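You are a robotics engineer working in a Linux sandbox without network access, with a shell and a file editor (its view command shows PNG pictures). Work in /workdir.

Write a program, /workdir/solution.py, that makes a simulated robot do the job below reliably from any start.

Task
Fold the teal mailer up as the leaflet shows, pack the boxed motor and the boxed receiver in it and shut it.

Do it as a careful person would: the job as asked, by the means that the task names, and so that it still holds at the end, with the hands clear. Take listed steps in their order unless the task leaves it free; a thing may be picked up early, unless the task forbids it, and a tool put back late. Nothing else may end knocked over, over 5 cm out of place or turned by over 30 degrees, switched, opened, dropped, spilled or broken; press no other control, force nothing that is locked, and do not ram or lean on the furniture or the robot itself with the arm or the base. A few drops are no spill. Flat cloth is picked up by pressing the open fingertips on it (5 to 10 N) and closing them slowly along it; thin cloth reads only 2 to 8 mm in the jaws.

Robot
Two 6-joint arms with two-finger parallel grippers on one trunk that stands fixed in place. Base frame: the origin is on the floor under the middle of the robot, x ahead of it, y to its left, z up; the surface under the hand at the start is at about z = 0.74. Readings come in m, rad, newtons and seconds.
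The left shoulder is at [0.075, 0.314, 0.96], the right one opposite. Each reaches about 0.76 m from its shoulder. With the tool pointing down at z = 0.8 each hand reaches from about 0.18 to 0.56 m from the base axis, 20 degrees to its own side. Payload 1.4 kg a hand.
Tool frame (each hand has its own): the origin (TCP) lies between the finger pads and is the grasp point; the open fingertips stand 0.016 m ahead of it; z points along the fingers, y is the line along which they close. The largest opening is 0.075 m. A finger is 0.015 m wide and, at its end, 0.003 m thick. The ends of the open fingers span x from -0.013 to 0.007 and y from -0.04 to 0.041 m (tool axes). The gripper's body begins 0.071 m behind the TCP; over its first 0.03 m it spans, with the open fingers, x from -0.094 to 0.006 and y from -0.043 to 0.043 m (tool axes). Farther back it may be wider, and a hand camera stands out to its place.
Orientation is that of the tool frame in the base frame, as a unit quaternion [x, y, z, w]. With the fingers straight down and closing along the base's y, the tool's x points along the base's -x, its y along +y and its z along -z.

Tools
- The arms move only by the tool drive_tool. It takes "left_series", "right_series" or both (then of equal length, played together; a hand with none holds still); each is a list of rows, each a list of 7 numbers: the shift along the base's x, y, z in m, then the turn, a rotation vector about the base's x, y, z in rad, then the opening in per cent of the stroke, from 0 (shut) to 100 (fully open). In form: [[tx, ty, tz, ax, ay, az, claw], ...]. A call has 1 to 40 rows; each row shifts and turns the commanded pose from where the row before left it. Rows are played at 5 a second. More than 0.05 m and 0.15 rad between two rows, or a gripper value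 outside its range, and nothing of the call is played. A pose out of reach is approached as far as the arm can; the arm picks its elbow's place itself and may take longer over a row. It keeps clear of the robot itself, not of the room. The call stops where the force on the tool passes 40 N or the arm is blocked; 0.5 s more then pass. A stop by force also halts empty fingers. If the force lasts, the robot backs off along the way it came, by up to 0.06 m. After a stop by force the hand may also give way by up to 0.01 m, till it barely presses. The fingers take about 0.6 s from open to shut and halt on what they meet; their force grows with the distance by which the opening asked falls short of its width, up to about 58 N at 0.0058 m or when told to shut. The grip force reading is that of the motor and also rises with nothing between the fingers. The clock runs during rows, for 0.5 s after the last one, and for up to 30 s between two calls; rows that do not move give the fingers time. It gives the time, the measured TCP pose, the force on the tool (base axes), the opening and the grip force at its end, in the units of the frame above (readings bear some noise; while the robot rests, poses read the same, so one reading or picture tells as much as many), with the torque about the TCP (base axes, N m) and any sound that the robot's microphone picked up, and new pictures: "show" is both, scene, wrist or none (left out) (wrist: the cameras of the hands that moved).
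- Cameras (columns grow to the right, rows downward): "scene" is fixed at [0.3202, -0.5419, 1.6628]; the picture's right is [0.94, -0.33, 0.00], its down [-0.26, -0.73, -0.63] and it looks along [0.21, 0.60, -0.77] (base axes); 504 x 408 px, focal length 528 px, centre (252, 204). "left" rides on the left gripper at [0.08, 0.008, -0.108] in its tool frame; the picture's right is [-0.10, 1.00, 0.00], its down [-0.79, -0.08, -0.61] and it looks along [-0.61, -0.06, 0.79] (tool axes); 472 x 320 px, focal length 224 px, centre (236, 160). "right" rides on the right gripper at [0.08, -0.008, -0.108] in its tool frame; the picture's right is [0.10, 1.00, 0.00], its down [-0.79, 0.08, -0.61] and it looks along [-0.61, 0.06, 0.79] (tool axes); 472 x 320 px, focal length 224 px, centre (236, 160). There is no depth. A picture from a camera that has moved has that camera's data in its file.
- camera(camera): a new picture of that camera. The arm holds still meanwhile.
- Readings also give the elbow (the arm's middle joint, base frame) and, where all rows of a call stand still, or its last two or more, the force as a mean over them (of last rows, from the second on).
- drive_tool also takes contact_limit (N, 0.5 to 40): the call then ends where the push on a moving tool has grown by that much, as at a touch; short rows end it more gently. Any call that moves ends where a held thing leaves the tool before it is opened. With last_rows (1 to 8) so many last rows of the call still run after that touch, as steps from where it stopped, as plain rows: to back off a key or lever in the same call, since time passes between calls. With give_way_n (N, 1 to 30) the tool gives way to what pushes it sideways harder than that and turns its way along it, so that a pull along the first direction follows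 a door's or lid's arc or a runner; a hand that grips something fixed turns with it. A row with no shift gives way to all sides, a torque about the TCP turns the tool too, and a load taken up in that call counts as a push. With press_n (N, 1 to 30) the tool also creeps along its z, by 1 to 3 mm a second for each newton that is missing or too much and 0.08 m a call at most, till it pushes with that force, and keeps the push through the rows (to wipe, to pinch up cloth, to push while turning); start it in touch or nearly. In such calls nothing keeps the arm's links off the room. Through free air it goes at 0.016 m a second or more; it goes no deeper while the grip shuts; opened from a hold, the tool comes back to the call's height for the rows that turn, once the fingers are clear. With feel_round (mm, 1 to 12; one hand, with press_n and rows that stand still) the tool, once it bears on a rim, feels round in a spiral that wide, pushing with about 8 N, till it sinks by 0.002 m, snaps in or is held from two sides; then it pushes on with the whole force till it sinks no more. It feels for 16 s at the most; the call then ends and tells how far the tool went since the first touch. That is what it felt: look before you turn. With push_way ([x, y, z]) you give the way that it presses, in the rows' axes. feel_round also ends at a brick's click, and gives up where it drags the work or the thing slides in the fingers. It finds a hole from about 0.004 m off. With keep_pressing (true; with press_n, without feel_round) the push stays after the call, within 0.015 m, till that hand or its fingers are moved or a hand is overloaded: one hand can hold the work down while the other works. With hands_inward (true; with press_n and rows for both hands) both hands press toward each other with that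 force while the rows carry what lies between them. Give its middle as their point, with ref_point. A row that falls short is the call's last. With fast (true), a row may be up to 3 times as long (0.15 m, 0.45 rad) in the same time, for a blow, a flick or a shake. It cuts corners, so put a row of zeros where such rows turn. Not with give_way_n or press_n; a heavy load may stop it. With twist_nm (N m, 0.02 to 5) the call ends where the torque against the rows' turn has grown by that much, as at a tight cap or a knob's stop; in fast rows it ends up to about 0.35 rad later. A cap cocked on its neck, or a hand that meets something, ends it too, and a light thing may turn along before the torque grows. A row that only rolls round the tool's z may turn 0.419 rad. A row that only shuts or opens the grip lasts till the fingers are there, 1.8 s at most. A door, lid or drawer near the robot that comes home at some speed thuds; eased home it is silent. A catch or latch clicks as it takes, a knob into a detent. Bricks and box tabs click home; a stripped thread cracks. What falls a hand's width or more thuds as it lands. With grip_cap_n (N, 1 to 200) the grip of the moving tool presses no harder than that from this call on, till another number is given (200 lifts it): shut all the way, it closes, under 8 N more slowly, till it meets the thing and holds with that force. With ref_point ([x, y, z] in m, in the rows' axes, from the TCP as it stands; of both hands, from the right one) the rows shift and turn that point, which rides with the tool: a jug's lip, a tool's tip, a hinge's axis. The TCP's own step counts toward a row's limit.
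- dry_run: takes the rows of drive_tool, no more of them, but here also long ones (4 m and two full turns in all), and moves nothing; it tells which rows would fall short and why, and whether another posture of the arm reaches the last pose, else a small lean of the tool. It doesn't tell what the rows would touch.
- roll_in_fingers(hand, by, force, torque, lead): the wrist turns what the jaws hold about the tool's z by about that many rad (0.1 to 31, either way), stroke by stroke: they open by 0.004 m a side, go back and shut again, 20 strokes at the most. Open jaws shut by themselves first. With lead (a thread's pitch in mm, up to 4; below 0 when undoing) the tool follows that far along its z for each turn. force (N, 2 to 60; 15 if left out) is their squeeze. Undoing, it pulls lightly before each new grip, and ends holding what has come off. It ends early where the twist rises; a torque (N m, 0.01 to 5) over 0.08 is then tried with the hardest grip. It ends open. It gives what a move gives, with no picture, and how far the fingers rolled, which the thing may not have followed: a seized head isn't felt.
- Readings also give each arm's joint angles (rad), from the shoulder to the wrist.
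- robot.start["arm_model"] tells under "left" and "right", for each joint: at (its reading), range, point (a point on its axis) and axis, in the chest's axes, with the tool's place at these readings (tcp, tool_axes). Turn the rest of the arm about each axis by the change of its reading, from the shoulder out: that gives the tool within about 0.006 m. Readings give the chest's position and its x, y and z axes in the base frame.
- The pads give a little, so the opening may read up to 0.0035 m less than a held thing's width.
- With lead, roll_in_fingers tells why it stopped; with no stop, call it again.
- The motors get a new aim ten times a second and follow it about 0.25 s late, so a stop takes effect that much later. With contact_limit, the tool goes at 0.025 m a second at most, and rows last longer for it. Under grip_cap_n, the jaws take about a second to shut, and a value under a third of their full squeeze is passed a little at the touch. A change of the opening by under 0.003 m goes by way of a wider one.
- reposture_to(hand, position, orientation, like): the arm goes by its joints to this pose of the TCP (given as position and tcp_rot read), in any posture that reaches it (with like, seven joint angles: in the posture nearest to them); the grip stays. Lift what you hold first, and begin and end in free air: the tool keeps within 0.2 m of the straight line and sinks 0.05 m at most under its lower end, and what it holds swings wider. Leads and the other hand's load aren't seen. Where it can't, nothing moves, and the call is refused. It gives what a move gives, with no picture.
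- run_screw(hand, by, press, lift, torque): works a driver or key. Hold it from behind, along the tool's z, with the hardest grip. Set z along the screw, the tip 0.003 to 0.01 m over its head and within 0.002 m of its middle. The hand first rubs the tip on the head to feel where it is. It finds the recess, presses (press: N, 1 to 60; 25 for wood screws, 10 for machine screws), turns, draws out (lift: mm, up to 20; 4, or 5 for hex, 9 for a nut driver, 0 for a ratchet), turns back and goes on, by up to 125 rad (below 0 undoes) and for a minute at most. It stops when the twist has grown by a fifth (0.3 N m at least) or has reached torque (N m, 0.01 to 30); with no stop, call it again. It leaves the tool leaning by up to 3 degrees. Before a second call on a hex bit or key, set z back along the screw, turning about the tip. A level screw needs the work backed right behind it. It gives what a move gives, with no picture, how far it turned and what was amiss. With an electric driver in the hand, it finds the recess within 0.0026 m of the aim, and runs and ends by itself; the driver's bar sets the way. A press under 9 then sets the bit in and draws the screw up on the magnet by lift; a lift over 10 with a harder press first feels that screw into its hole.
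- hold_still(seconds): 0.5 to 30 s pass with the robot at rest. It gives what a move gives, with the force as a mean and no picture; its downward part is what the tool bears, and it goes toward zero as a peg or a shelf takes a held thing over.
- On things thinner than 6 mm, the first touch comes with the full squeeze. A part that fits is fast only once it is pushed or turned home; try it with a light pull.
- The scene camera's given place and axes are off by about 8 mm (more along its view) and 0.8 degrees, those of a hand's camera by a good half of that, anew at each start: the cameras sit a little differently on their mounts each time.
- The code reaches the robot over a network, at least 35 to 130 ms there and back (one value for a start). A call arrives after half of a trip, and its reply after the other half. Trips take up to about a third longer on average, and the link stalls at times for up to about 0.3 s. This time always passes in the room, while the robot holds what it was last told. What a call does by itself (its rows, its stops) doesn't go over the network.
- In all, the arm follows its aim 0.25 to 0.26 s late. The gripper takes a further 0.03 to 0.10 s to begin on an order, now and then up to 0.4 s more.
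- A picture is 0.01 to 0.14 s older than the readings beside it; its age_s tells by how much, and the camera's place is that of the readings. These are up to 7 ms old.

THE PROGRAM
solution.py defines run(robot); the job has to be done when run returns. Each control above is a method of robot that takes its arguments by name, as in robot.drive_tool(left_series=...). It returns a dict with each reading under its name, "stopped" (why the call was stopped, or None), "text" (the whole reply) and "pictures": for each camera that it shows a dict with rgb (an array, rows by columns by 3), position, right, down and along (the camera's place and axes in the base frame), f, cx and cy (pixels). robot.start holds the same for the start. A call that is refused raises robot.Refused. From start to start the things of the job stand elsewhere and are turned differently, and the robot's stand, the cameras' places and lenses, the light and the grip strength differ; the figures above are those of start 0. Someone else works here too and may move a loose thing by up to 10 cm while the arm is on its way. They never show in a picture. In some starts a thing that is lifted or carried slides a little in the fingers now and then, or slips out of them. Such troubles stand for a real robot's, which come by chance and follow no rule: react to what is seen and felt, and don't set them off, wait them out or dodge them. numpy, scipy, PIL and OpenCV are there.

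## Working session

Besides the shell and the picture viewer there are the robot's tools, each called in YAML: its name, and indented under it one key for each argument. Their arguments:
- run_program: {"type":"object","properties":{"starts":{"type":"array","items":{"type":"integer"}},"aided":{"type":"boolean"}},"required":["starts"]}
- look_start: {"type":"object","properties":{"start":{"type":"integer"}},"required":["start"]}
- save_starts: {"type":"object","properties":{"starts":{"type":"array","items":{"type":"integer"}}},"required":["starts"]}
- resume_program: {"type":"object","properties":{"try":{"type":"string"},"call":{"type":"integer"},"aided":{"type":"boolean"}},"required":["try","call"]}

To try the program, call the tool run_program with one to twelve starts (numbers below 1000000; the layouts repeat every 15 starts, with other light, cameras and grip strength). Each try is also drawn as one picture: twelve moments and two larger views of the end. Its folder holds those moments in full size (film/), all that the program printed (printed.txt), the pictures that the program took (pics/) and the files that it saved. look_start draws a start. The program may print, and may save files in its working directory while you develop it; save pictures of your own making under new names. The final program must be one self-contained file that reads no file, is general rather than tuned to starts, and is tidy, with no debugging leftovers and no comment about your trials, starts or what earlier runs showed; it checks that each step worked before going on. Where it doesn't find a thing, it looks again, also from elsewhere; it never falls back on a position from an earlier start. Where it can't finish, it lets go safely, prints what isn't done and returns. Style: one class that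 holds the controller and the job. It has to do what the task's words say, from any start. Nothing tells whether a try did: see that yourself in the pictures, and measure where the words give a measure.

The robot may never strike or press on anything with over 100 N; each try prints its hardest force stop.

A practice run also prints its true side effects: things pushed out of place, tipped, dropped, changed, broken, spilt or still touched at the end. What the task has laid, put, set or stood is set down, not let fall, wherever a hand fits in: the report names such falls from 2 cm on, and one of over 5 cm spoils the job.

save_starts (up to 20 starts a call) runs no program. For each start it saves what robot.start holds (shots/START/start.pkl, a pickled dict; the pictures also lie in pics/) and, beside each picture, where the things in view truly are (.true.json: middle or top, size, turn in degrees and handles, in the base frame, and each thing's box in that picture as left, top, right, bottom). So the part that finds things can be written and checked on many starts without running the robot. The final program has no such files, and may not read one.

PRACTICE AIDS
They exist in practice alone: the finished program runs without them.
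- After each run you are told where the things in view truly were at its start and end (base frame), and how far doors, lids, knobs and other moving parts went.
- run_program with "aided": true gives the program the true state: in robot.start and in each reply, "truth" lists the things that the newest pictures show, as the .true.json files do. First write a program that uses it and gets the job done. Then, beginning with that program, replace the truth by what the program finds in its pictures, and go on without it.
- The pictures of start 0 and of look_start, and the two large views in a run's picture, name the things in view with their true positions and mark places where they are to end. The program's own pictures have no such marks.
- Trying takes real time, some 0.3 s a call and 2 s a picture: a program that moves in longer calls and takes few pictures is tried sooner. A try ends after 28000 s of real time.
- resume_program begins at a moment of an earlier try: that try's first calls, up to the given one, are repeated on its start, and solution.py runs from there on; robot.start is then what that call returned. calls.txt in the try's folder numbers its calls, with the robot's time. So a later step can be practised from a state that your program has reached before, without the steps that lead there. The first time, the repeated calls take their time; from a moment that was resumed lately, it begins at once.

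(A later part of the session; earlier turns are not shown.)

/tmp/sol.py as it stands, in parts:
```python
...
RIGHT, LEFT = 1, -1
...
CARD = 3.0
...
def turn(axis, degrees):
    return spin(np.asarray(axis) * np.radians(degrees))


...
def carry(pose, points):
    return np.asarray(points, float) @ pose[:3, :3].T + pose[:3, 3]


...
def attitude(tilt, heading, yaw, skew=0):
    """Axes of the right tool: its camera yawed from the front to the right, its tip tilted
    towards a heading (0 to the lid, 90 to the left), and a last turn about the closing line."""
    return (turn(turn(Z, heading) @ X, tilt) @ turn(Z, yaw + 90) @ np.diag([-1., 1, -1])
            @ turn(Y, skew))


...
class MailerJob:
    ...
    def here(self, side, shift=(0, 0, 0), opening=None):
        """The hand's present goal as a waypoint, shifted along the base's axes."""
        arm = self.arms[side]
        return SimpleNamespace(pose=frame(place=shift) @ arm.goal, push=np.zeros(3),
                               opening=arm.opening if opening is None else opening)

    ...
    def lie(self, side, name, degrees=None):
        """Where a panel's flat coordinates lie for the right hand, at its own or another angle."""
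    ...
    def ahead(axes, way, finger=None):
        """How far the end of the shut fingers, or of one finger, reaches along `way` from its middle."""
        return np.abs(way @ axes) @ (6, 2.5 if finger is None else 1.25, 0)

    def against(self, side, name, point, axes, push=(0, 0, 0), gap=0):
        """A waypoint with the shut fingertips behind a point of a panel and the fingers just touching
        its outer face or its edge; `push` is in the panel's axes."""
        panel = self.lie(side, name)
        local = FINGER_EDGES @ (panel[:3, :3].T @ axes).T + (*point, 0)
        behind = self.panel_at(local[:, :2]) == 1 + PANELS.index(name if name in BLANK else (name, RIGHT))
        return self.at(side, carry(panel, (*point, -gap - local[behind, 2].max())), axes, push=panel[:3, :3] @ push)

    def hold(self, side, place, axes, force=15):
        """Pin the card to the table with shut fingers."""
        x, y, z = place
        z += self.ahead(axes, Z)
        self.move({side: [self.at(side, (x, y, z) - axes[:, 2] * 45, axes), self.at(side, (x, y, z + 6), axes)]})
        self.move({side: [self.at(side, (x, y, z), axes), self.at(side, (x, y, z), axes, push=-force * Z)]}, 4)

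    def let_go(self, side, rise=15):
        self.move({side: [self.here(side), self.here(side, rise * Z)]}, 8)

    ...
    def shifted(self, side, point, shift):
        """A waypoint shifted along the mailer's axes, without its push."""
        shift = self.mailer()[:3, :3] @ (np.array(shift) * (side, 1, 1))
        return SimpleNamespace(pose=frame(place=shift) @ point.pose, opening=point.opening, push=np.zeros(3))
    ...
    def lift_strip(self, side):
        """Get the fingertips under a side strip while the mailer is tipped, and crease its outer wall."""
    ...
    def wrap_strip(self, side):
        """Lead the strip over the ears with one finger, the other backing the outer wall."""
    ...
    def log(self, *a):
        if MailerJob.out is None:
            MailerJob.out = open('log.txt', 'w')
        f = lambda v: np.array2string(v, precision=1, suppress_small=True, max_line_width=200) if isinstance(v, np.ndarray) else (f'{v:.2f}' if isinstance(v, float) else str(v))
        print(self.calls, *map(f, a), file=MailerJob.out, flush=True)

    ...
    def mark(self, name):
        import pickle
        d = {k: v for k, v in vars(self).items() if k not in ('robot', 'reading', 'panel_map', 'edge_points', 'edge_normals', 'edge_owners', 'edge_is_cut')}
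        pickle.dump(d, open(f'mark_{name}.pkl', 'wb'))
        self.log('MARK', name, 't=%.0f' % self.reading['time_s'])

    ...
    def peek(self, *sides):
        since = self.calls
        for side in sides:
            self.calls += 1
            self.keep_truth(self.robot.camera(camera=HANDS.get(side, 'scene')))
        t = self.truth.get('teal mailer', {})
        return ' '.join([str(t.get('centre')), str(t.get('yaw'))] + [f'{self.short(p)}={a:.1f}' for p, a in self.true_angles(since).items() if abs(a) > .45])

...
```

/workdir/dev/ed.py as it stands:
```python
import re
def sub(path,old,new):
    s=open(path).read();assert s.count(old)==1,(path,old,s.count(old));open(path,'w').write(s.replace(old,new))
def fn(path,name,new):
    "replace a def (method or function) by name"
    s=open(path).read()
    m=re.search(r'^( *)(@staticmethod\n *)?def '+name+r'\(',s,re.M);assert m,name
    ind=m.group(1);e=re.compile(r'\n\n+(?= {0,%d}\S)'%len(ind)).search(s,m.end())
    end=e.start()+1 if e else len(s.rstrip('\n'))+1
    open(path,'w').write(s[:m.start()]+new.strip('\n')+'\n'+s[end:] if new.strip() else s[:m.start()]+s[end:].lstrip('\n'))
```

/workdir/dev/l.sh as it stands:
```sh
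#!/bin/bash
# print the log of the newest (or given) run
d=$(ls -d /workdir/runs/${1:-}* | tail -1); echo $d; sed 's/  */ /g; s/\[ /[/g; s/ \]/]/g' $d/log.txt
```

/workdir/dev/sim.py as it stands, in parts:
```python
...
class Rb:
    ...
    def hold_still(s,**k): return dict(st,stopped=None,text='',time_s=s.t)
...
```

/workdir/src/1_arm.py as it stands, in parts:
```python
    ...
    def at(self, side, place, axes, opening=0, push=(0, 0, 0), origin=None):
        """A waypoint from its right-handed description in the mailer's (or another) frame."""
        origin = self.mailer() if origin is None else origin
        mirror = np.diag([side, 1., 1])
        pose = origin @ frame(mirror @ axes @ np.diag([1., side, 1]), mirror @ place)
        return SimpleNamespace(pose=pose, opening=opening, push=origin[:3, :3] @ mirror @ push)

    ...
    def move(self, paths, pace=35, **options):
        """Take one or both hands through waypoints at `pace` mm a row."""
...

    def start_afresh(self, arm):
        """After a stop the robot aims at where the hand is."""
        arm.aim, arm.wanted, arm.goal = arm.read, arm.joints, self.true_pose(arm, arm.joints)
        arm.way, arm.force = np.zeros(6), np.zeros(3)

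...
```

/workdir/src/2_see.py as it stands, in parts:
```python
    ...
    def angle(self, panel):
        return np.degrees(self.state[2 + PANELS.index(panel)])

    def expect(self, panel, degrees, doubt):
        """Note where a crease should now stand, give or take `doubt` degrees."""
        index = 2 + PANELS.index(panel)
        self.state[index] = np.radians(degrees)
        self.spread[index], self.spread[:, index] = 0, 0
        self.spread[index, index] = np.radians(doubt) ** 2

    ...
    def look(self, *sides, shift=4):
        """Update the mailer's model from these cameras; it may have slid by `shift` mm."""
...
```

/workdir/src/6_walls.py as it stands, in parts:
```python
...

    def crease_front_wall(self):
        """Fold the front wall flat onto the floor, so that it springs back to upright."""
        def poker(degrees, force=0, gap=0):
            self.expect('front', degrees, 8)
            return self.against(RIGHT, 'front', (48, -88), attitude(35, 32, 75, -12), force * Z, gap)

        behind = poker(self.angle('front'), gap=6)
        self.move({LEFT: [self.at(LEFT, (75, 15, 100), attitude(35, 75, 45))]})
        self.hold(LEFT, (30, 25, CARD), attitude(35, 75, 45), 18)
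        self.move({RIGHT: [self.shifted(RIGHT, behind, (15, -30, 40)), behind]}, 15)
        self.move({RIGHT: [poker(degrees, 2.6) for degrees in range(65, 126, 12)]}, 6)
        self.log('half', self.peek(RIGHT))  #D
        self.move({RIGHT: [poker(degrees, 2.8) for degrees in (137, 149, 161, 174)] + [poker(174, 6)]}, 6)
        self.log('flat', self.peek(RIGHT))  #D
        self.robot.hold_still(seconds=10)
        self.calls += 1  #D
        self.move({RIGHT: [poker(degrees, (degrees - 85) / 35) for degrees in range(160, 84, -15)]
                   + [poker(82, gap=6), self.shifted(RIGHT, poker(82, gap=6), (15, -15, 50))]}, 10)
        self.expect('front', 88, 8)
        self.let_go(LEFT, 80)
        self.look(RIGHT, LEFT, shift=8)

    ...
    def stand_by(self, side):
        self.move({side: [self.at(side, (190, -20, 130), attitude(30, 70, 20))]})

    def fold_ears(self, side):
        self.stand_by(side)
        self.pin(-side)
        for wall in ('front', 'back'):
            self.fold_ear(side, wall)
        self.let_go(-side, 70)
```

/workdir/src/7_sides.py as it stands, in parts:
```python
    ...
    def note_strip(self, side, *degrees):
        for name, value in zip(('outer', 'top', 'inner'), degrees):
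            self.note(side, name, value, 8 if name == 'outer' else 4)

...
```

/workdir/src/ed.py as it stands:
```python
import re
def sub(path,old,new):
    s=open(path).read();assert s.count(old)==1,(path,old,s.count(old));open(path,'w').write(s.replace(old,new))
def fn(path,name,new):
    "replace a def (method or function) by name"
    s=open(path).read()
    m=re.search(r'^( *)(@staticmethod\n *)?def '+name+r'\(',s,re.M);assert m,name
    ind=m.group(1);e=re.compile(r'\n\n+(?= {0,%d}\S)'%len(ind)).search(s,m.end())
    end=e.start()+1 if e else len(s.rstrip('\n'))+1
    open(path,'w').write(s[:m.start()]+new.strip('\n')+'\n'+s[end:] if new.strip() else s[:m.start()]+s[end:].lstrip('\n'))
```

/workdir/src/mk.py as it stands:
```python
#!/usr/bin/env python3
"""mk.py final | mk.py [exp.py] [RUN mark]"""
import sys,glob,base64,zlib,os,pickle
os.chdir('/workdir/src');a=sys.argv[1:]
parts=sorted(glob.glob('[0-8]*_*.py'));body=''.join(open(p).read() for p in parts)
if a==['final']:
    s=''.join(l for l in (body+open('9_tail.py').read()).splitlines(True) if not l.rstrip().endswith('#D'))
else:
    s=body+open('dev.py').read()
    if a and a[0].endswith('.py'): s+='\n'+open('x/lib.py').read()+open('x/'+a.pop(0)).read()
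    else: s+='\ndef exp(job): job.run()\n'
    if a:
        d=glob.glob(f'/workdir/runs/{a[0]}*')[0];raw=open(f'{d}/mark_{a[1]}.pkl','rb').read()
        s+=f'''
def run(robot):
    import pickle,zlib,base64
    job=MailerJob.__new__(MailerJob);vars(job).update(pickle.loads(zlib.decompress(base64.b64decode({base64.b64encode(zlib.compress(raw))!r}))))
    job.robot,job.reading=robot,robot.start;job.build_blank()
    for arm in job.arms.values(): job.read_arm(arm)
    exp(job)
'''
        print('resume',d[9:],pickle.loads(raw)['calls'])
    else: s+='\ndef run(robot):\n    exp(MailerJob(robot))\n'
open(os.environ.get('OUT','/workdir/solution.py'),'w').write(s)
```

```bash
cd /workdir/src
python3 - <<'E'
from ed import *
fn('6_walls.py','crease_front_wall','''
    def crease_front_wall(self):
        """Fold the front wall as far as it goes and hold it there, so that it springs back to near upright."""
        def poker(degrees, force=0, gap=0):
            self.expect('front', degrees, 8)
            return self.against(RIGHT, 'front', (48, -88), attitude(32, 25, 75, -12), force * Z, gap)

        behind = poker(self.angle('front'), gap=6)
        self.move({LEFT: [self.at(LEFT, (75, 15, 100), attitude(35, 75, 45))]})
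        self.hold(LEFT, (30, 25, CARD), attitude(35, 75, 45), 18)
        self.move({RIGHT: [self.shifted(RIGHT, behind, (15, -20, 40)), behind]}, 15)
        self.move({RIGHT: [poker(degrees, 3) for degrees in range(75, 126, 12)] + [poker(135, 4)]}, 6)
        self.wait(12)
        self.move({RIGHT: [poker(degrees, (degrees - 75) / 25) for degrees in range(120, 74, -15)]
                   + [poker(72, gap=6), self.shifted(RIGHT, poker(72, gap=6), (15, -15, 50))]}, 10)
        self.expect('front', 80, 8)
        self.let_go(LEFT, 80)
        self.look(RIGHT, LEFT, shift=8)
''')
sub('1_arm.py',"    def start_afresh(","""    def wait(self, seconds):
        self.robot.hold_still(seconds=seconds)
        self.calls += 1  #D

    def start_afresh(""")
E
cat > x/a.py <<'E'

def exp(j):
    j.verbose=False
    j.crease_front_wall();j.mark('creased')
    j.fold_ears(RIGHT);j.fold_ears(LEFT);j.mark('ears')
    j.lift_strip(RIGHT);j.mark('lifted');j.verbose=True
    j.wrap_strip(RIGHT);j.look(RIGHT);j.mark('wrapped')
E
./mk.py a.py 064 walls; python3 ../dev/sim.py
```

```text
resume runs/064_start11 101
ok t=150
```

resume_program:
  try: "runs/064_start11"
  call: 101
  aided: true

```text
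start 11: the program ran to its end; ended at 330 s after 80 calls; force stops 0; side effects: mb box is still touched; picture: runs/071_start11/film.png
truly, at the start (base frame, m): teal mailer middle [0.485, -0.05, 0.741], turned -88.0 degrees; boxed motor middle [0.521, 0.229, 0.75], turned -107.0 degrees; teal mailer inside top [0.489, -0.05, 0.743], turned -88.0 degrees; boxed receiver middle [0.601, -0.247, 0.748], turned -136.0 degrees; stubby aerial middle [0.418, 0.51, 0.761], turned -90.0 degrees; pink drone battery middle [0.42, 0.42, 0.753], turned -93.0 degrees; red thumb nut middle [0.416, -0.503, 0.747], turned -90.0 degrees; red thumb nut middle [0.416, -0.555, 0.747], turned -90.0 degrees; purple thumb nut middle [0.418, 0.563, 0.748], turned -90.0 degrees; guard post middle [0.49, -0.515, 0.784], turned -90.0 degrees; guard post middle [0.49, -0.56, 0.784], turned -90.0 degrees; brass spacer block middle [0.416, -0.635, 0.746], turned -87.0 degrees; guard post middle [0.49, -0.605, 0.784], turned -90.0 degrees; yellow push-on propeller middle [0.548, 0.408, 0.748], turned -39.0 degrees; red push-on propeller middle [0.548, 0.533, 0.748], turned -70.0 degrees; top plate middle [0.418, 0.725, 0.746], turned -88.0 degrees
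truly, at the end (base frame, m): teal mailer middle [0.404, -0.019, 0.741], turned -84.0 degrees; boxed motor middle [0.521, 0.229, 0.75], turned -107.0 degrees; teal mailer inside top [0.408, -0.018, 0.743], turned -84.0 degrees; boxed receiver middle [0.601, -0.247, 0.748], turned -136.0 degrees; teal mailer right inner wall middle [0.415, -0.118, 0.807], turned to 44.0 degrees (shut 90.0, open 0.0); teal mailer right wall top middle [0.417, -0.14, 0.787], turned to 50.3 degrees (shut 90.0, open 0.0); teal mailer back wall middle [0.47, -0.012, 0.761], turned to 42.1 degrees (shut 90.0, open 0.0); teal mailer front wall middle [0.348, -0.025, 0.767], turned to 64.5 degrees (shut 90.0, open 0.0); teal mailer right front ear middle [0.373, -0.111, 0.773], turned to 64.1 degrees (shut 90.0, open 0.0); teal mailer left back ear middle [0.448, 0.077, 0.771], turned to 55.3 degrees (shut 90.0, open 0.0); teal mailer left front ear middle [0.352, 0.068, 0.772], turned to 50.1 degrees (shut 90.0, open 0.0); teal mailer left outer wall middle [0.392, 0.093, 0.742], turned to 0.8 degrees (shut 90.0, open 0.0); teal mailer right outer wall middle [0.415, -0.121, 0.762], turned to 46.9 degrees (shut 90.0, open 0.0); teal mailer right back ear middle [0.468, -0.103, 0.771], turned to 53.9 degrees (shut 90.0, open 0.0); teal mailer left wall top middle [0.389, 0.124, 0.742], turned to -0.0 degrees (shut 90.0, open 0.0); teal mailer lid middle [0.519, -0.006, 0.812], turned to 7.0 degrees (shut 90.0, open 0.0)
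truly, parts that move: teal mailer right front ear turns from 90 (shut) to 0 (open) degrees: 0 at the start, -0.5 to 102.4 on the way, 64.1 at the end; teal mailer front wall turns from 90 (shut) to 0 (open) degrees: 55.2 at the start, 55.2 to 134.5 on the way, 64.5 at the end; teal mailer left lid wing turns from 90 (shut) to 0 (open) degrees: 0.1 at the start, 0.1 to 0.1 on the way, 0.1 at the end; teal mailer left back ear turns from 90 (shut) to 0 (open) degrees: 0 at the start, 0 to 110.8 on the way, 55.3 at the end; teal mailer left wall top turns from 90 (shut) to 0 (open) degrees: -0 at the start, -0 to -0 on the way, -0 at the end; teal mailer right outer wall turns from 90 (shut) to 0 (open) degrees: 0.3 at the start, 0.1 to 92.2 on the way, 46.9 at the end; teal mailer left inner wall turns from 90 (shut) to 0 (open) degrees: -0 at the start, -0 to -0 on the way, -0 at the end; teal mailer left outer wall turns from 90 (shut) to 0 (open) degrees: 0.4 at the start, 0.1 to 0.8 on the way, 0.8 at the end
```

```bash
cd /workdir; dev/l.sh | cut -c1-220
```

```text
/workdir/runs/071_start11
111 LOOK [1, -1] 0.92/374 [409.2 -4.4] -86.7 d [0.2 -1.4] front=79(80) back=45(45) lid=8(8) Rbe=22
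111 MARK creased t=200
118 front ear [0.408, -0.017, 0.741] -89.0 front=76.1 back=45.2 lid=7.7 Rfe=102.4 Rbe=20.7
121 LOOK [1] 0.92/191 [408.3 -2.6] -86.5 d [-0.9 1.7] front=76(76) back=45(45) lid=8(8) Rfe=53(51) Rbe=21(21)
125 back ear [0.408, -0.017, 0.741] -89.0 front=76.0 back=40.7 lid=7.7 Rfe=50.8 Rbe=108.2
128 LOOK [1] 0.93/151 [408. -2.8] -86.2 d [-0.3 -0.2] front=76(76) back=41(41) lid=8(8) Rfe=51(51) Rbe=54~8(54)
136 front ear [0.409, -0.017, 0.741] -89.0 front=75.4 back=41.2 lid=7.7 Rfe=50.8 Rbe=53.9 Lfe=101.2
139 LOOK [-1] 0.83/210 [409.1 -4.1] -86.7 d [1.1 -1.2] front=76(75) back=41(41) lid=8(8) Rfe=51(51) Rbe=54~8(54) Lfe=53(50)
143 back ear [0.409, -0.017, 0.741] -89.0 front=75.1 back=46.7 lid=7.7 Rfe=50.7 Rbe=53.9 Lfe=50.2 Lbe=110.8
146 LOOK [-1] 0.91/154 [407.7 -3.2] -87.1 d [-1.4 0.8] front=75(75) back=46(47) lid=8(8) Rfe=51(51) Rbe=54~8(54) Lfe=53 Lbe=56~8(56)
147 MARK ears t=271
153 under [0.425, -0.017, 0.774] -89.0 front=75.1 back=46.3 lid=7.1 Rfe=50.7 Rbe=53.8 Lbe=55.4
157 pinned [0.404, -0.016, 0.741] -85.0 front=73.8 back=42.0 lid=7.0 Rfe=50.7 Rbe=53.8 Ro=6.4 Rt=3.5 Ri=3.1 Lfe=50.1 Lbe=55.4 Lo=0.8
159 raised [0.404, -0.016, 0.741] -84.0 front=63.4 back=42.0 lid=7.0 Rfe=87.3 Rbe=86.3 Ro=86.2 Rt=9.4 Ri=8.2 Lfe=50.1 Lbe=55.4 Lo=0.8
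163 LOOK [1, -1] 0.60/243 [399.2 -2.8] -82.1 d [-8.5 0.5] front=65(65) back=41(42) lid=7(7) Rfe=57(57) Rbe=49~6(54) Ro=38(38) Lfe=50(50) Lbe=57(55)
163 MARK lifted t=305
164 r [220.9 2.4 35.5] e [0.1 0.4 1.] F [-0.1 0.2 -0.1] w58
165 r [186.2 1. 39.5] e [0.3 -1. -0.1] F [-0.2 0.8 0.2] w58
166 r [85. -0.7 77.7] e [-0.9 -2.7 -0.7] F [-2.5 1.1 -1.1] w58
167 (90, 16, 12) [0.404, -0.016, 0.741] -84.0 front=63.8 back=42.0 lid=7.0 Rfe=90.8 Rbe=90.5 Ro=90.8 Rt=13.2 Ri=11.0 Lfe=50.1 Lbe=55.4 Lo=0.7
168 r [61.8 -0.5 52.1] e [-0.9 -2.5 0.2] F [-1.7 1. -2.6] w58
169 (90, 75, 8) [0.404, -0.016, 0.741] -84.0 front=63.8 back=42.0 lid=7.0 Rfe=94.1 Rbe=92.4 Ro=92.2 Rt=66.0 Ri=12.5 Lfe=50.1 Lbe=55.4 Lo=0.7
170 r [65.5 0.7 28.1] e [-2.9 -1.3 -0.8] F [1.2 0. -1.5] w58
171 (90, 105, 16) [0.404, -0.016, 0.741] -84.0 front=63.9 back=42.0 lid=7.0 Rfe=86.1 Rbe=84.4 Ro=83.9 Rt=94.1 Ri=27.8 Lfe=50.1 Lbe=55.4 Lo=0.7
172 r [85.8 1. 19.8] e [0.5 -1. -1.8] F [2. 0.3 -0.9] w58
173 (89, 105, 48) [0.404, -0.016, 0.741] -84.0 front=63.9 back=42.0 lid=7.0 Rfe=87.4 Rbe=86.6 Ro=86.6 Rt=87.7 Ri=64.2 Lfe=50.1 Lbe=55.4 Lo=0.7
174 r [102.3 3.5 30.2] e [-0.5 1.5 3.1] F [8. 1.1 0.6] w59 GAP 27
175 (89, 68, 112) [0.404, -0.019, 0.741] -84.0 front=63.9 back=42.1 lid=7.0 Rfe=88.0 Rbe=87.5 Ro=87.7 Rt=86.6 Ri=79.6 Lfe=50.1 Lbe=55.3 Lo=0.8
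176 r [100.6 3.5 24.9] e [-1.7 1.5 0.3] F [6.1 0.4 -5.5] w58 GAP 26
177 (89, 90, 90) [0.404, -0.019, 0.741] -84.0 front=63.9 back=42.1 lid=7.0 Rfe=88.0 Rbe=87.6 Ro=87.8 Rt=86.4 Ri=80.0 Lfe=50.1 Lbe=55.3 Lo=0.8
178 r [90.4 2.6 24.8] e [-3.8 0.6 0.2] F [0.6 0.2 0.2] w58 GAP 16
179 (89, 90, 90) [0.404, -0.019, 0.741] -84.0 front=63.9 back=42.1 lid=7.0 Rfe=87.8 Rbe=87.1 Ro=87.2 Rt=85.8 Ri=73.2 Lfe=50.1 Lbe=55.3 Lo=0.8
180 r [93.5 0. 88.2] e [-0.7 -2. -1.5] F [0.1 0.4 -0.2] w58
181 LOOK [1] 0.80/134 [405.3 -4.8] -82.3 d [6.2 -2.] front=65(64) back=42(42) lid=7(7) Rfe=64(64) Rbe=54~6(54) Ro=48(47) Rt=50~3(50) Ri=44(44) Lfe=50(50) Lbe=55(55)
181 MARK wrapped t=330
```

```bash
cd /workdir/src
python3 - <<'E'
from ed import *
fn('7_sides.py','wrap_strip','''
    def wrap_strip(self, side):
        """Lead the strip over the ears with one finger, then squeeze its tab into the slot."""
        def finger(angles, normal=0, push=(0, 0, 0), gap=0, opening=58):
            self.note_strip(side, *angles)
            panel = self.lie(side, 'inner')
            tilt = np.interp(sum(angles), (90, 135, 160, 195, 220, 240), (48, 50, 40, 31, 18, 4))
            axes = attitude(tilt, 90, 0, np.interp(sum(angles), (100, 200), (-20, -28)))
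            place = carry(panel, (188, 2, -gap - self.ahead(axes, panel[:3, 2], 1)))
            return self.at(side, place + turn(Y, tilt) @ X * opening / 2, axes, opening, panel[:3, 2] * normal + push)

        def jaws(opening, height=21, outside=86.5):
            return self.at(side, (outside - max(opening, 10) / 2, 2, height), attitude(-3, 90, 0, -28), opening)

        start = finger([self.angle((name, side)) for name in ('outer', 'top', 'inner')], gap=5)
        self.move({side: [self.shifted(side, start, (35, 0, -5))]})
        self.move({side: [start]}, 10)
        for group in [[((60, 3, 2), 1), ((75, 4, 3), 1.3), ((89, 6, 5), 1.6), ((90, 16, 12), 2.6),
                       ((90, 35, 11), 2.2), ((90, 55, 9), 1.8, -.5 * X), ((90, 75, 10), 1.5, -X)],
                      [((89, 92, 18), 1.8, -X), ((88, 92, 40), 2), ((88, 90, 60), 2)]]:
            self.move({side: [finger(*step) for step in group]}, 5)
            self.log(group[-1][0], self.peek(-side))  #D
        self.move({side: [finger((88, 90, 60), 2, opening=opening) for opening in (50, 42, 36)]}, 5)
        self.move({-side: [self.here(-side), self.at(-side, (45, 0, 60), attitude(28, 90, 30, -15))]}, 10)
        self.log('ready', self.peek(-side))  #D
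        for opening in (28, 22, 16, 11, 5):
            self.move({side: [jaws(opening)] * 2}, 5)
            self.log(opening, self.peek(-side))  #D
        self.wait(10)
        self.move({side: [jaws(30, outside=95)] * 3}, 5)
        self.log('open', self.peek(-side))  #D
        self.move({side: [jaws(30, 90, 95)]}, 12)
        self.note_strip(side, 88, 90, 90)
''')
E
cat > x/a.py <<'E'

def exp(j):
    j.look(RIGHT,shift=8);j.look(RIGHT,LEFT);j.verbose=True
    j.wrap_strip(RIGHT);j.stand_by(RIGHT);j.look(RIGHT,LEFT);j.mark('wrapped')
E
./mk.py a.py 071 lifted; python3 ../dev/sim.py
```

```text
resume runs/071_start11 163
170 ['run:1280', 'exp:1273', 'wrap_strip:1073'] AIMGAP 22@4/6
ok t=33
```

resume_program:
  try: "runs/071_start11"
  call: 163
  aided: true

```text
start 11: the program crashed; ended at 352 s after 29 calls; force stops 0; side effects: mb box right side is still touched; mb box right inner is still touched; mb box left dust is still touched; picture: runs/072_start11/film.png
truly, at the start (base frame, m): teal mailer middle [0.485, -0.05, 0.741], turned -88.0 degrees; boxed motor middle [0.521, 0.229, 0.75], turned -107.0 degrees; teal mailer inside top [0.489, -0.05, 0.743], turned -88.0 degrees; boxed receiver middle [0.601, -0.247, 0.748], turned -136.0 degrees; stubby aerial middle [0.418, 0.51, 0.761], turned -90.0 degrees; pink drone battery middle [0.42, 0.42, 0.753], turned -93.0 degrees; red thumb nut middle [0.416, -0.503, 0.747], turned -90.0 degrees; red thumb nut middle [0.416, -0.555, 0.747], turned -90.0 degrees; purple thumb nut middle [0.418, 0.563, 0.748], turned -90.0 degrees; guard post middle [0.49, -0.515, 0.784], turned -90.0 degrees; guard post middle [0.49, -0.56, 0.784], turned -90.0 degrees; brass spacer block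 middle [0.416, -0.635, 0.746], turned -87.0 degrees; guard post middle [0.49, -0.605, 0.784], turned -90.0 degrees; yellow push-on propeller middle [0.548, 0.408, 0.748], turned -39.0 degrees; red push-on propeller middle [0.548, 0.533, 0.748], turned -70.0 degrees; top plate middle [0.418, 0.725, 0.746], turned -88.0 degrees
truly, at the end (base frame, m): teal mailer middle [0.345, -0.152, 0.874], turned -64.0 degrees; boxed motor middle [0.521, 0.23, 0.75], turned -107.0 degrees; teal mailer inside top [0.348, -0.15, 0.872], turned -64.0 degrees; boxed receiver middle [0.601, -0.247, 0.748], turned -136.0 degrees; teal mailer right inner wall middle [0.401, -0.214, 0.868], turned to 110.6 degrees (shut 90.0, open 0.0); teal mailer right outer wall middle [0.402, -0.219, 0.864], turned to 90.0 degrees (shut 90.0, open 0.0); teal mailer right front ear middle [0.384, -0.237, 0.894], turned to 89.4 degrees (shut 90.0, open 0.0); teal mailer left lid wing middle [0.413, -0.001, 0.852], turned to -1.6 degrees (shut 90.0, open 0.0); teal mailer right back ear middle [0.43, -0.186, 0.826], turned to 89.4 degrees (shut 90.0, open 0.0); teal mailer front wall middle [0.336, -0.179, 0.929], turned to 63.9 degrees (shut 90.0, open 0.0); teal mailer left back ear middle [0.348, -0.031, 0.867], turned to -6.8 degrees (shut 90.0, open 0.0); teal mailer back wall middle [0.391, -0.115, 0.835], turned to 31.0 degrees (shut 90.0, open 0.0); teal mailer lid middle [0.451, -0.08, 0.821], turned to 6.8 degrees (shut 90.0, open 0.0); teal mailer right lid wing middle [0.489, -0.158, 0.79], turned to 0.0 degrees (shut 90.0, open 0.0); teal mailer tuck flap middle [0.51, -0.047, 0.811], turned to 0.5 degrees (shut 90.0, open 0.0); teal mailer left outer wall middle [0.299, -0.057, 0.911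], turned to -0.2 degrees (shut 90.0, open 0.0)
truly, parts that move: teal mailer right front ear turns from 90 (shut) to 0 (open) degrees: 0 at the start, -0.5 to 101.5 on the way, 89.4 at the end; teal mailer front wall turns from 90 (shut) to 0 (open) degrees: 55.2 at the start, 55.2 to 134.5 on the way, 63.9 at the end; teal mailer left lid wing turns from 90 (shut) to 0 (open) degrees: 0.1 at the start, -1.6 to 0.1 on the way, -1.6 at the end; teal mailer left back ear turns from 90 (shut) to 0 (open) degrees: 0 at the start, -6.8 to 109.8 on the way, -6.8 at the end; teal mailer left wall top turns from 90 (shut) to 0 (open) degrees: -0 at the start, -0 to 1.5 on the way, 1.5 at the end; teal mailer right outer wall turns from 90 (shut) to 0 (open) degrees: 0.3 at the start, 0.1 to 91.1 on the way, 90 at the end; teal mailer left inner wall turns from 90 (shut) to 0 (open) degrees: -0 at the start, -0 to 1.3 on the way, 1.3 at the end; teal mailer left outer wall turns from 90 (shut) to 0 (open) degrees: 0.4 at the start, -0.2 to 3 on the way, -0.2 at the end
Traceback (most recent call last):
  File "solution.py", line 1280, in run
    exp(job)
    ~~~^^^^^
  File "solution.py", line 1273, in exp
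    j.wrap_strip(RIGHT);j.stand_by(RIGHT);j.look(RIGHT,LEFT);j.mark('wrapped')
                                          ~~~~~~^^^^^^^^^^^^
  File "solution.py", line 634, in look
    assert fit.share > .4  #D
           ^^^^^^^^^^^^^^
AssertionError
```

```bash
cd /workdir; dev/l.sh | cut -c1-220
```

```text
/workdir/runs/072_start11
164 LOOK [1] 0.82/170 [405.9 0.4] -83.1 d [6.7 3.2] front=65(65) back=41(42) lid=7(7) Rfe=57(57) Rbe=54~6(54) Ro=38(38) Lfe=51(51) Lbe=54(54)
166 LOOK [1, -1] 0.67/289 [401.6 -2.] -83.1 d [-4.3 -2.4] front=65(65) back=41(42) lid=7(7) Rfe=57(57) Rbe=52~5(54) Ro=38(38) Lfe=52(51) Lbe=55(54)
167 r [224.4 2. 35.4] e [0.7 -0. -0.2] F [-0.3 0.7 -0.] w58
168 r [189.3 0.7 40.5] e [0.5 -1.3 0.] F [-0.4 0.5 -0.3] w58
169 r [59.7 -0.5 50.9] e [0.1 -2.5 -0.2] F [-1.9 1. -2.5] w58
170 (90, 75, 10) [0.406, -0.015, 0.741] -86.0 front=63.6 back=41.7 lid=7.0 Rfe=91.6 Rbe=90.9 Ro=91.1 Rt=68.6 Ri=12.5 Lfe=51.2 Lbe=54.5 Lo=0.8
171 r [80.1 4.3 23.7] e [-2.1 2.3 0.4] F [2.1 -0.1 -0.7] w58 GAP 32
172 (88, 90, 60) [0.406, -0.015, 0.741] -86.0 front=63.7 back=41.7 lid=7.0 Rfe=86.7 Rbe=85.5 Ro=85.3 Rt=84.9 Ri=58.7 Lfe=51.2 Lbe=54.5 Lo=0.8
173 r [76.3 2.9 22.5] e [5. 0.9 -1.8] F [1.1 -0.4 -0.1] w36
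174 l [45.1 -0.7 58.5] e [0.1 -0.7 -1.5] F [0.5 -0.1 0.9] w0
175 ready [0.406, -0.022, 0.741] -85.0 front=63.7 back=41.7 Rfe=87.2 Rbe=86.1 Ro=86.0 Rt=85.3 Ri=62.9 Lfe=51.2 Lbe=54.5
176 r [73.4 2.1 20.3] e [0.9 0.1 -0.7] F [-0.3 0.3 -0.7] w28
177 28 [0.404, -0.016, 0.742] -84.0 front=63.7 back=41.7 Rfe=88.1 Rbe=87.5 Ro=87.6 Rt=92.1 Ri=67.3 Lfe=51.1 Lbe=54.5
178 r [74.3 3.1 20.9] e [-1.2 1.1 -0.1] F [0.2 -0.2 0.5] w22
179 22 [0.403, -0.012, 0.742] -84.0 front=63.8 back=41.8 Rfe=88.2 Rbe=87.5 Ro=87.7 Rt=80.7 Ri=85.4 Lfe=51.1 Lbe=54.4
180 r [76.2 3.1 21.3] e [-2.3 1.1 0.3] F [0.3 0.2 -0.1] w16
181 16 [0.403, -0.01, 0.741] -84.0 front=63.9 back=41.7 Rfe=88.7 Rbe=88.4 Ro=88.9 Rt=71.5 Ri=105.0 Lfe=51.1 Lbe=54.4 Lo=0.5
182 r [78. 3. 21.] e [-3. 1. -0.] F [0.4 0.2 0.2] w11
183 11 [0.403, -0.012, 0.741] -83.0 front=63.9 back=41.7 Rfe=89.0 Rbe=88.9 Ro=89.4 Rt=70.9 Ri=107.7 Lfe=51.1 Lbe=54.4
184 r [77.1 3.2 22.3] e [-4.4 1.2 1.3] F [0.7 0.2 -0.1] w8
185 5 [0.405, -0.012, 0.742] -84.0 front=63.9 back=41.7 Rfe=90.1 Rbe=90.1 Ro=90.5 Rt=67.1 Ri=112.9 Lfe=51.0 Lbe=54.3 Lo=0.5
187 r [74.7 3.3 23.7] e [-5.3 1.3 2.7] F [0.7 1. -1.4] w29
188 open [0.405, -0.018, 0.742] -83.0 front=63.9 back=41.7 Rfe=87.5 Rbe=86.5 Ro=86.4 Rt=65.4 Ri=91.6 Lfe=51.0 Lbe=54.3
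189 r [79. -0.9 87.] e [-1. -2.9 -3.] F [0.2 0.5 0.4] w29
190 r [197.1 -18.5 125.4] e [7.1 1.5 -4.6] F [-1.1 -0.3 2.3] w8
192 LOOK [1, -1] 0.00/290 [401.6 -2.2] -83.1 d [0.1 -0.2] front=64(64) back=31(31) lid=7(7) Rfe=89(89) Rbe=89~5(89) Ro=90~8(90) Rt=70~4(70) Ri=111~4(111) Lfe=52 Lbe=-7(-7) Lw=-2(-2)
```

```bash
cd /workdir/src; python3 - <<'E'
from ed import *
sub('7_sides.py','''        for opening in (28, 22, 16, 11, 5):
            self.move({side: [jaws(opening)] * 2}, 5)
            self.log(opening, self.peek(-side))  #D
        self.wait(10)
''','''        self.move({side: [jaws(28), jaws(28), jaws(22), jaws(22)]}, 5)
        for opening in (15, 13, 11, 9, 7):
            self.move({side: [jaws(opening + 4), jaws(opening), jaws(opening), jaws(opening, 16, down=3), jaws(opening, 16, down=6)]}, 3)
            self.log(opening, self.peek(-side))  #D
        self.wait(5)
''')
sub('7_sides.py','''        def jaws(opening, height=21, outside=86.5):
            return self.at(side, (outside - max(opening, 10) / 2, 2, height), attitude(-3, 90, 0, -28), opening)
''','''        def jaws(opening, height=21, outside=86, down=0):
            return self.at(side, (outside - max(opening, 10) / 2, 2, height), attitude(-3, 90, 0, -28), opening, -down * Z)
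''')
E
cat > x/a.py <<'E'

def exp(j):
    j.look(RIGHT,shift=8);j.verbose=True
    j.wrap_strip(RIGHT);j.log('free',j.peek(RIGHT,LEFT));j.mark('wrapped')
E
./mk.py a.py 071 lifted; python3 ../dev/sim.py
```

```text
resume runs/071_start11 163
170 ['run:1281', 'exp:1274', 'wrap_strip:1072'] AIMGAP 21@4/8
ok t=37
```

resume_program:
  try: "runs/071_start11"
  call: 163
  aided: true

```text
start 11: the program ran to its end; ended at 353 s after 29 calls; force stops 0; side effects: none; picture: runs/073_start11/film.png
truly, at the start (base frame, m): teal mailer middle [0.485, -0.05, 0.741], turned -88.0 degrees; boxed motor middle [0.521, 0.229, 0.75], turned -107.0 degrees; teal mailer inside top [0.489, -0.05, 0.743], turned -88.0 degrees; boxed receiver middle [0.601, -0.247, 0.748], turned -136.0 degrees; stubby aerial middle [0.418, 0.51, 0.761], turned -90.0 degrees; pink drone battery middle [0.42, 0.42, 0.753], turned -93.0 degrees; red thumb nut middle [0.416, -0.503, 0.747], turned -90.0 degrees; red thumb nut middle [0.416, -0.555, 0.747], turned -90.0 degrees; purple thumb nut middle [0.418, 0.563, 0.748], turned -90.0 degrees; guard post middle [0.49, -0.515, 0.784], turned -90.0 degrees; guard post middle [0.49, -0.56, 0.784], turned -90.0 degrees; brass spacer block middle [0.416, -0.635, 0.746], turned -87.0 degrees; guard post middle [0.49, -0.605, 0.784], turned -90.0 degrees; yellow push-on propeller middle [0.548, 0.408, 0.748], turned -39.0 degrees; red push-on propeller middle [0.548, 0.533, 0.748], turned -70.0 degrees; top plate middle [0.418, 0.725, 0.746], turned -88.0 degrees
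truly, at the end (base frame, m): teal mailer middle [0.409, -0.014, 0.741], turned -85.0 degrees; boxed motor middle [0.521, 0.23, 0.75], turned -107.0 degrees; teal mailer inside top [0.413, -0.014, 0.743], turned -85.0 degrees; boxed receiver middle [0.601, -0.247, 0.748], turned -136.0 degrees; teal mailer right wall top middle [0.417, -0.094, 0.799], turned to 78.3 degrees (shut 90.0, open 0.0); teal mailer left front ear middle [0.358, 0.074, 0.772], turned to 50.9 degrees (shut 90.0, open 0.0); teal mailer right inner wall middle [0.417, -0.09, 0.772], turned to 100.8 degrees (shut 90.0, open 0.0); teal mailer right outer wall middle [0.417, -0.097, 0.77], turned to 89.0 degrees (shut 90.0, open 0.0); teal mailer right front ear middle [0.378, -0.098, 0.774], turned to 88.8 degrees (shut 90.0, open 0.0); teal mailer left back ear middle [0.455, 0.082, 0.771], turned to 54.2 degrees (shut 90.0, open 0.0); teal mailer front wall middle [0.353, -0.019, 0.767], turned to 64.4 degrees (shut 90.0, open 0.0); teal mailer left outer wall middle [0.399, 0.098, 0.742], turned to 0.9 degrees (shut 90.0, open 0.0); teal mailer right back ear middle [0.469, -0.089, 0.774], turned to 88.5 degrees (shut 90.0, open 0.0); teal mailer back wall middle [0.475, -0.008, 0.761], turned to 41.8 degrees (shut 90.0, open 0.0); teal mailer left wall top middle [0.396, 0.129, 0.742], turned to 0.4 degrees (shut 90.0, open 0.0); teal mailer left lid wing middle [0.515, 0.089, 0.811], turned to 0.1 degrees (shut 90.0, open 0.0)
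truly, parts that move: teal mailer front wall turns from 90 (shut) to 0 (open) degrees: 64.6 at the start, 63.6 to 64.6 on the way, 64.4 at the end; teal mailer right inner wall turns from 90 (shut) to 0 (open) degrees: 1.4 at the start, 1.4 to 113.3 on the way, 100.8 at the end; teal mailer back wall turns from 90 (shut) to 0 (open) degrees: 41.7 at the start, 41.7 to 41.9 on the way, 41.8 at the end; teal mailer left front ear turns from 90 (shut) to 0 (open) degrees: 51.2 at the start, 50.9 to 51.2 on the way, 50.9 at the end; teal mailer left back ear turns from 90 (shut) to 0 (open) degrees: 54.5 at the start, 54.2 to 54.5 on the way, 54.2 at the end; teal mailer left outer wall turns from 90 (shut) to 0 (open) degrees: 0.8 at the start, 0.3 to 1 on the way, 0.9 at the end; teal mailer right wall top turns from 90 (shut) to 0 (open) degrees: 1.4 at the start, 1.4 to 95 on the way, 78.3 at the end; teal mailer left wall top turns from 90 (shut) to 0 (open) degrees: 0 at the start, 0 to 0.5 on the way, 0.4 at the end
```

```bash
cd /workdir; dev/l.sh | cut -c1-220
```

```text
/workdir/runs/073_start11
164 LOOK [1] 0.78/171 [405.3 0.1] -82.9 d [6.1 2.8] front=65(65) back=41(42) lid=7(7) Rfe=57(57) Rbe=54~6(54) Ro=39(38) Lfe=51(51) Lbe=54(54)
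165 r [223.8 2.3 36.] e [0.2 0.3 0.3] F [-0. 0.5 0.1] w58
166 r [188.5 0.3 39.6] e [-0.1 -1.7 -1.1] F [-0.3 0.7 -0.3] w58
167 r [60.6 0.1 50.3] e [1. -1.9 -0.8] F [-2.3 1.2 -3.] w58
168 (90, 75, 10) [0.406, -0.015, 0.741] -86.0 front=63.6 back=41.7 lid=7.0 Rfe=94.1 Rbe=92.4 Ro=92.1 Rt=69.6 Ri=12.4 Lfe=51.2 Lbe=54.5 Lo=0.8
169 r [81.4 1.7 22.5] e [-0.8 -0.3 -0.9] F [1.9 0.1 -0.8] w58 GAP 30
170 (88, 90, 60) [0.406, -0.015, 0.741] -86.0 front=63.7 back=41.7 lid=7.0 Rfe=87.5 Rbe=86.6 Ro=86.6 Rt=94.2 Ri=49.8 Lfe=51.2 Lbe=54.5 Lo=0.8
171 r [77.1 1.1 21.9] e [5.9 -0.9 -2.5] F [0.9 0.1 -0.7] w36
172 l [45.9 -0.7 58.1] e [0.9 -0.7 -1.9] F [0.6 -0.3 1.] w0
173 ready [0.406, -0.023, 0.741] -85.0 front=63.7 back=41.7 Rfe=87.7 Rbe=86.9 Ro=86.9 Rt=93.8 Ri=53.7 Lfe=51.2 Lbe=54.5
174 r [71.7 4.6 21.9] e [-3.3 2.6 0.9] F [0.4 0. -0.] w22
175 r [73.5 4.6 22.2] e [-5. 2.6 6.2] F [0.3 1.5 -9.5] w18 stopped in row 3 (right hand): the held thing left the tool; the commanded pose is now the measured one
176 r [75.8 1.5 12.8] e [-2.7 -0.5 -3.2] F [0.6 -0.9 -3.4] w15
177 15 [0.405, -0.01, 0.741] -83.0 front=63.9 back=41.8 Rfe=88.7 Rbe=88.4 Ro=88.8 Rt=72.6 Ri=102.0 Lfe=51.1 Lbe=54.4 Lo=0.6
178 r [80.9 -3.8 9.9] e [1.4 -5.8 -6.1] F [0.3 -0.7 -2.8] w13
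179 13 [0.406, -0.015, 0.741] -83.0 front=64.0 back=41.8 Rfe=89.2 Rbe=89.0 Ro=89.6 Rt=70.8 Ri=106.3 Lfe=51.0 Lbe=54.3 Lo=1.0
180 r [83.1 -6.6 6.5] e [2.6 -8.6 -9.5] F [0.3 -0.7 -1.3] w14
181 11 [0.404, -0.015, 0.741] -84.0 front=64.1 back=41.9 Rfe=89.8 Rbe=89.8 Ro=90.3 Rt=66.7 Ri=113.3 Lfe=51.0 Lbe=54.3 Lo=0.6
182 r [82.2 -4.4 10.1] e [1.2 -6.4 -5.9] F [0.4 -0.2 -2.7] w10 stopped in row 7 (right hand): the held thing left the tool; the commanded pose is now the measured one
183 r [79.9 -5.3 10.4] e [-1.1 -7.3 -5.6] F [0.5 0.3 -4.7] w9
184 9 [0.407, -0.014, 0.742] -84.0 front=64.3 back=41.8 Rfe=90.0 Rbe=90.0 Ro=90.4 Rt=77.0 Ri=103.4 Lfe=50.9 Lbe=54.2 Lt=0.5
185 r [80.7 -5.1 9.6] e [-0.3 -7.1 -6.4] F [0.4 -0.2 -3.9] w9
186 7 [0.41, -0.014, 0.741] -85.0 front=64.4 back=41.8 Rfe=90.3 Rbe=90.2 Ro=90.6 Rt=78.4 Ri=102.0 Lfe=50.9 Lbe=54.2 Lo=1.0
188 r [80.7 -1.8 18.1] e [0.7 -3.8 -2.9] F [-0.1 0.2 -0.6] w30
189 open [0.409, -0.014, 0.741] -85.0 front=64.4 back=41.8 Rfe=88.8 Rbe=88.5 Ro=89.0 Rt=78.3 Ri=100.8 Lfe=50.9 Lbe=54.2 Lo=0.9
190 r [79.8 1.2 89.1] e [-0.2 -0.8 -0.9] F [-0.1 0. -0.6] w30
192 free [0.409, -0.014, 0.741] -85.0 front=64.4 back=41.8 Rfe=88.8 Rbe=88.5 Ro=89.0 Rt=78.3 Ri=100.8 Lfe=50.9 Lbe=54.2 Lo=0.9
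192 MARK wrapped t=353
```

```bash
cd /workdir/src
python3 - <<'E'
from ed import *
sub('7_sides.py','''        for opening in (15, 13, 11, 9, 7):
            self.move({side: [jaws(opening + 4), jaws(opening), jaws(opening), jaws(opening, 16, down=3), jaws(opening, 16, down=6)]}, 3)
            self.log(opening, self.peek(-side))  #D
        self.wait(5)
''','''        for opening in (13, 11.5, 10, 8):
            self.move({side: [jaws(opening + 6, 18), jaws(opening + 6, 18), jaws(opening + 6, 26), jaws(opening + 6, 26)]}, 4)
            self.move({side: [jaws(opening, 26), jaws(opening, 26), jaws(opening, 22, down=3), jaws(opening, 15, down=4)]}, 3)
            self.log(opening, self.peek(-side))  #D
''')
sub('7_sides.py','''        self.note_strip(side, 88, 90, 90)
''','''        self.note_strip(side, 89, 82, 97)

    def press_wall(self, side):
        """Press a side wall's top level, so that its tab goes home and its creases take a set."""
        def presser(height, force=0):
            return self.at(side, (78, 0, height), attitude(0, 0, 80), push=-force * Z)

        self.move({side: [presser(85), presser(68)]}, 15)
        self.move({side: [presser(61), presser(61, 12)]}, 3)
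        self.log('pressed', self.peek(-side))  #D
        self.wait(10)
        self.move({side: [presser(61), presser(90)]}, 8)
        self.log('free', self.peek(-side))  #D
        self.note_strip(side, 89, 87, 92)
''')
E
cat > x/a.py <<'E'

def exp(j):
    j.look(RIGHT,shift=8);j.verbose=True
    j.wrap_strip(RIGHT);j.look(RIGHT,LEFT,shift=8);j.press_wall(RIGHT);j.verbose=False;j.stand_by(LEFT);j.look(RIGHT,LEFT);j.mark('right')
    j.lift_strip(LEFT);j.look(LEFT,shift=8);j.mark('lifted');j.verbose=True
    j.wrap_strip(LEFT);j.look(RIGHT,LEFT,shift=8);j.press_wall(LEFT);j.stand_by(RIGHT);j.look(RIGHT,LEFT);j.mark('sides')
E
./mk.py a.py 071 lifted; python3 ../dev/sim.py
```

```text
resume runs/071_start11 163
170 ['run:1296', 'exp:1287', 'wrap_strip:1072'] AIMGAP 21@4/8
181 ['run:1296', 'exp:1287', 'press_wall:1087'] GAP 6@16/19 AIMGAP 8@10/19
182 ['run:1296', 'exp:1287', 'press_wall:1088'] GAP 5@4/7 AIMGAP 6@6/7
184 ['run:1296', 'exp:1287', 'press_wall:1091'] GAP 5@7/8 AIMGAP 6@6/8
214 ['run:1296', 'exp:1289', 'press_wall:1087'] GAP 2@16/19 AIMGAP 2@14/19
215 ['run:1296', 'exp:1289', 'press_wall:1088'] GAP 5@0/7 AIMGAP -20@6/7
217 ['run:1296', 'exp:1289', 'press_wall:1091'] GAP 3@7/8 AIMGAP -16@0/8
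ok t=137
```

```bash
cd /workdir/src; python3 - <<'E'
from ed import *
sub('7_sides.py','''        self.move({-side: [self.here(-side), self.at(-side, (45, 0, 60), attitude(28, 90, 30, -15))]}, 10)
''','''        self.let_go(-side, 75)
        self.move({-side: [self.at(-side, (110, 0, 110), attitude(30, 80, 15))]})
''')
E
./mk.py a.py 071 lifted; python3 ../dev/sim.py
```

```text
resume runs/071_start11 163
169 ['exp:1288', 'wrap_strip:1070', 'let_go:831'] AIMGAP 21@14/16
203 ['exp:1290', 'wrap_strip:1070', 'let_go:831'] AIMGAP 16@15/16
ok t=141
```

resume_program:
  try: "runs/071_start11"
  call: 163
  aided: true

```text
start 11: the program crashed; ended at 384 s after 44 calls; force stops 1, the hardest at 40 N; side effects: none; picture: runs/074_start11/film.png
truly, at the start (base frame, m): teal mailer middle [0.485, -0.05, 0.741], turned -88.0 degrees; boxed motor middle [0.521, 0.229, 0.75], turned -107.0 degrees; teal mailer inside top [0.489, -0.05, 0.743], turned -88.0 degrees; boxed receiver middle [0.601, -0.247, 0.748], turned -136.0 degrees; stubby aerial middle [0.418, 0.51, 0.761], turned -90.0 degrees; pink drone battery middle [0.42, 0.42, 0.753], turned -93.0 degrees; red thumb nut middle [0.416, -0.503, 0.747], turned -90.0 degrees; red thumb nut middle [0.416, -0.555, 0.747], turned -90.0 degrees; purple thumb nut middle [0.418, 0.563, 0.748], turned -90.0 degrees; guard post middle [0.49, -0.515, 0.784], turned -90.0 degrees; guard post middle [0.49, -0.56, 0.784], turned -90.0 degrees; brass spacer block middle [0.416, -0.635, 0.746], turned -87.0 degrees; guard post middle [0.49, -0.605, 0.784], turned -90.0 degrees; yellow push-on propeller middle [0.548, 0.408, 0.748], turned -39.0 degrees; red push-on propeller middle [0.548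, 0.533, 0.748], turned -70.0 degrees; top plate middle [0.418, 0.725, 0.746], turned -88.0 degrees
truly, at the end (base frame, m): teal mailer middle [0.411, -0.011, 0.771], turned -85.0 degrees; boxed motor middle [0.521, 0.23, 0.75], turned -107.0 degrees; teal mailer inside top [0.415, -0.011, 0.77], turned -85.0 degrees; boxed receiver middle [0.601, -0.247, 0.748], turned -136.0 degrees; teal mailer back wall middle [0.473, -0.005, 0.742], turned to 41.8 degrees (shut 90.0, open 0.0); teal mailer right back ear middle [0.478, -0.085, 0.761], turned to 88.4 degrees (shut 90.0, open 0.0); teal mailer left inner wall middle [0.395, 0.163, 0.773], turned to -0.0 degrees (shut 90.0, open 0.0); teal mailer lid middle [0.543, 0.002, 0.747], turned to 6.7 degrees (shut 90.0, open 0.0); teal mailer right inner wall middle [0.438, -0.086, 0.793], turned to 88.9 degrees (shut 90.0, open 0.0); teal mailer right wall top middle [0.457, -0.088, 0.814], turned to 90.4 degrees (shut 90.0, open 0.0); teal mailer right outer wall middle [0.438, -0.093, 0.793], turned to 88.8 degrees (shut 90.0, open 0.0); teal mailer right lid wing middle [0.552, -0.09, 0.746], turned to 0.0 degrees (shut 90.0, open 0.0); teal mailer left wall top middle [0.398, 0.132, 0.772], turned to 0.0 degrees (shut 90.0, open 0.0); teal mailer right front ear middle [0.411, -0.092, 0.821], turned to 88.7 degrees (shut 90.0, open 0.0); teal mailer front wall middle [0.386, -0.014, 0.828], turned to 64.2 degrees (shut 90.0, open 0.0); teal mailer left outer wall middle [0.401, 0.1, 0.772], turned to 0.5 degrees (shut 90.0, open 0.0)
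truly, parts that move: teal mailer front wall turns from 90 (shut) to 0 (open) degrees: 64.6 at the start, 63.6 to 64.6 on the way, 64.2 at the end; teal mailer right inner wall turns from 90 (shut) to 0 (open) degrees: 1.4 at the start, 1.4 to 108 on the way, 88.9 at the end; teal mailer back wall turns from 90 (shut) to 0 (open) degrees: 41.7 at the start, 41.7 to 41.8 on the way, 41.8 at the end; teal mailer left front ear turns from 90 (shut) to 0 (open) degrees: 51.2 at the start, 50.9 to 51.2 on the way, 50.9 at the end; teal mailer left back ear turns from 90 (shut) to 0 (open) degrees: 54.5 at the start, 54.1 to 54.5 on the way, 54.1 at the end; teal mailer left outer wall turns from 90 (shut) to 0 (open) degrees: 0.8 at the start, 0.2 to 1.3 on the way, 0.5 at the end; teal mailer right wall top turns from 90 (shut) to 0 (open) degrees: 1.4 at the start, 1.4 to 95.5 on the way, 90.4 at the end; teal mailer left wall top turns from 90 (shut) to 0 (open) degrees: 0 at the start, 0 to 0 on the way, 0 at the end
Traceback (most recent call last):
  File "solution.py", line 1297, in run
    exp(job)
    ~~~^^^^^
  File "solution.py", line 1289, in exp
    j.lift_strip(LEFT);j.look(LEFT,shift=8);j.mark('lifted');j.verbose=True
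    ~~~~~~~~~~~~^^^^^^
  File "solution.py", line 1035, in lift_strip
    self.move({side: [self.shifted(side, under, (30, 0, 3)), under]}, 12)
    ~~~~~~~~~^^^^^^^^^^^^^^^^^^^^^^^^^^^^^^^^^^^^^^^^^^^^^^^^^^^^^^^^^^^^
  File "solution.py", line 309, in move
    raise Failed('an arm was stopped on its way')
<run_path>.Failed: an arm was stopped on its way
```

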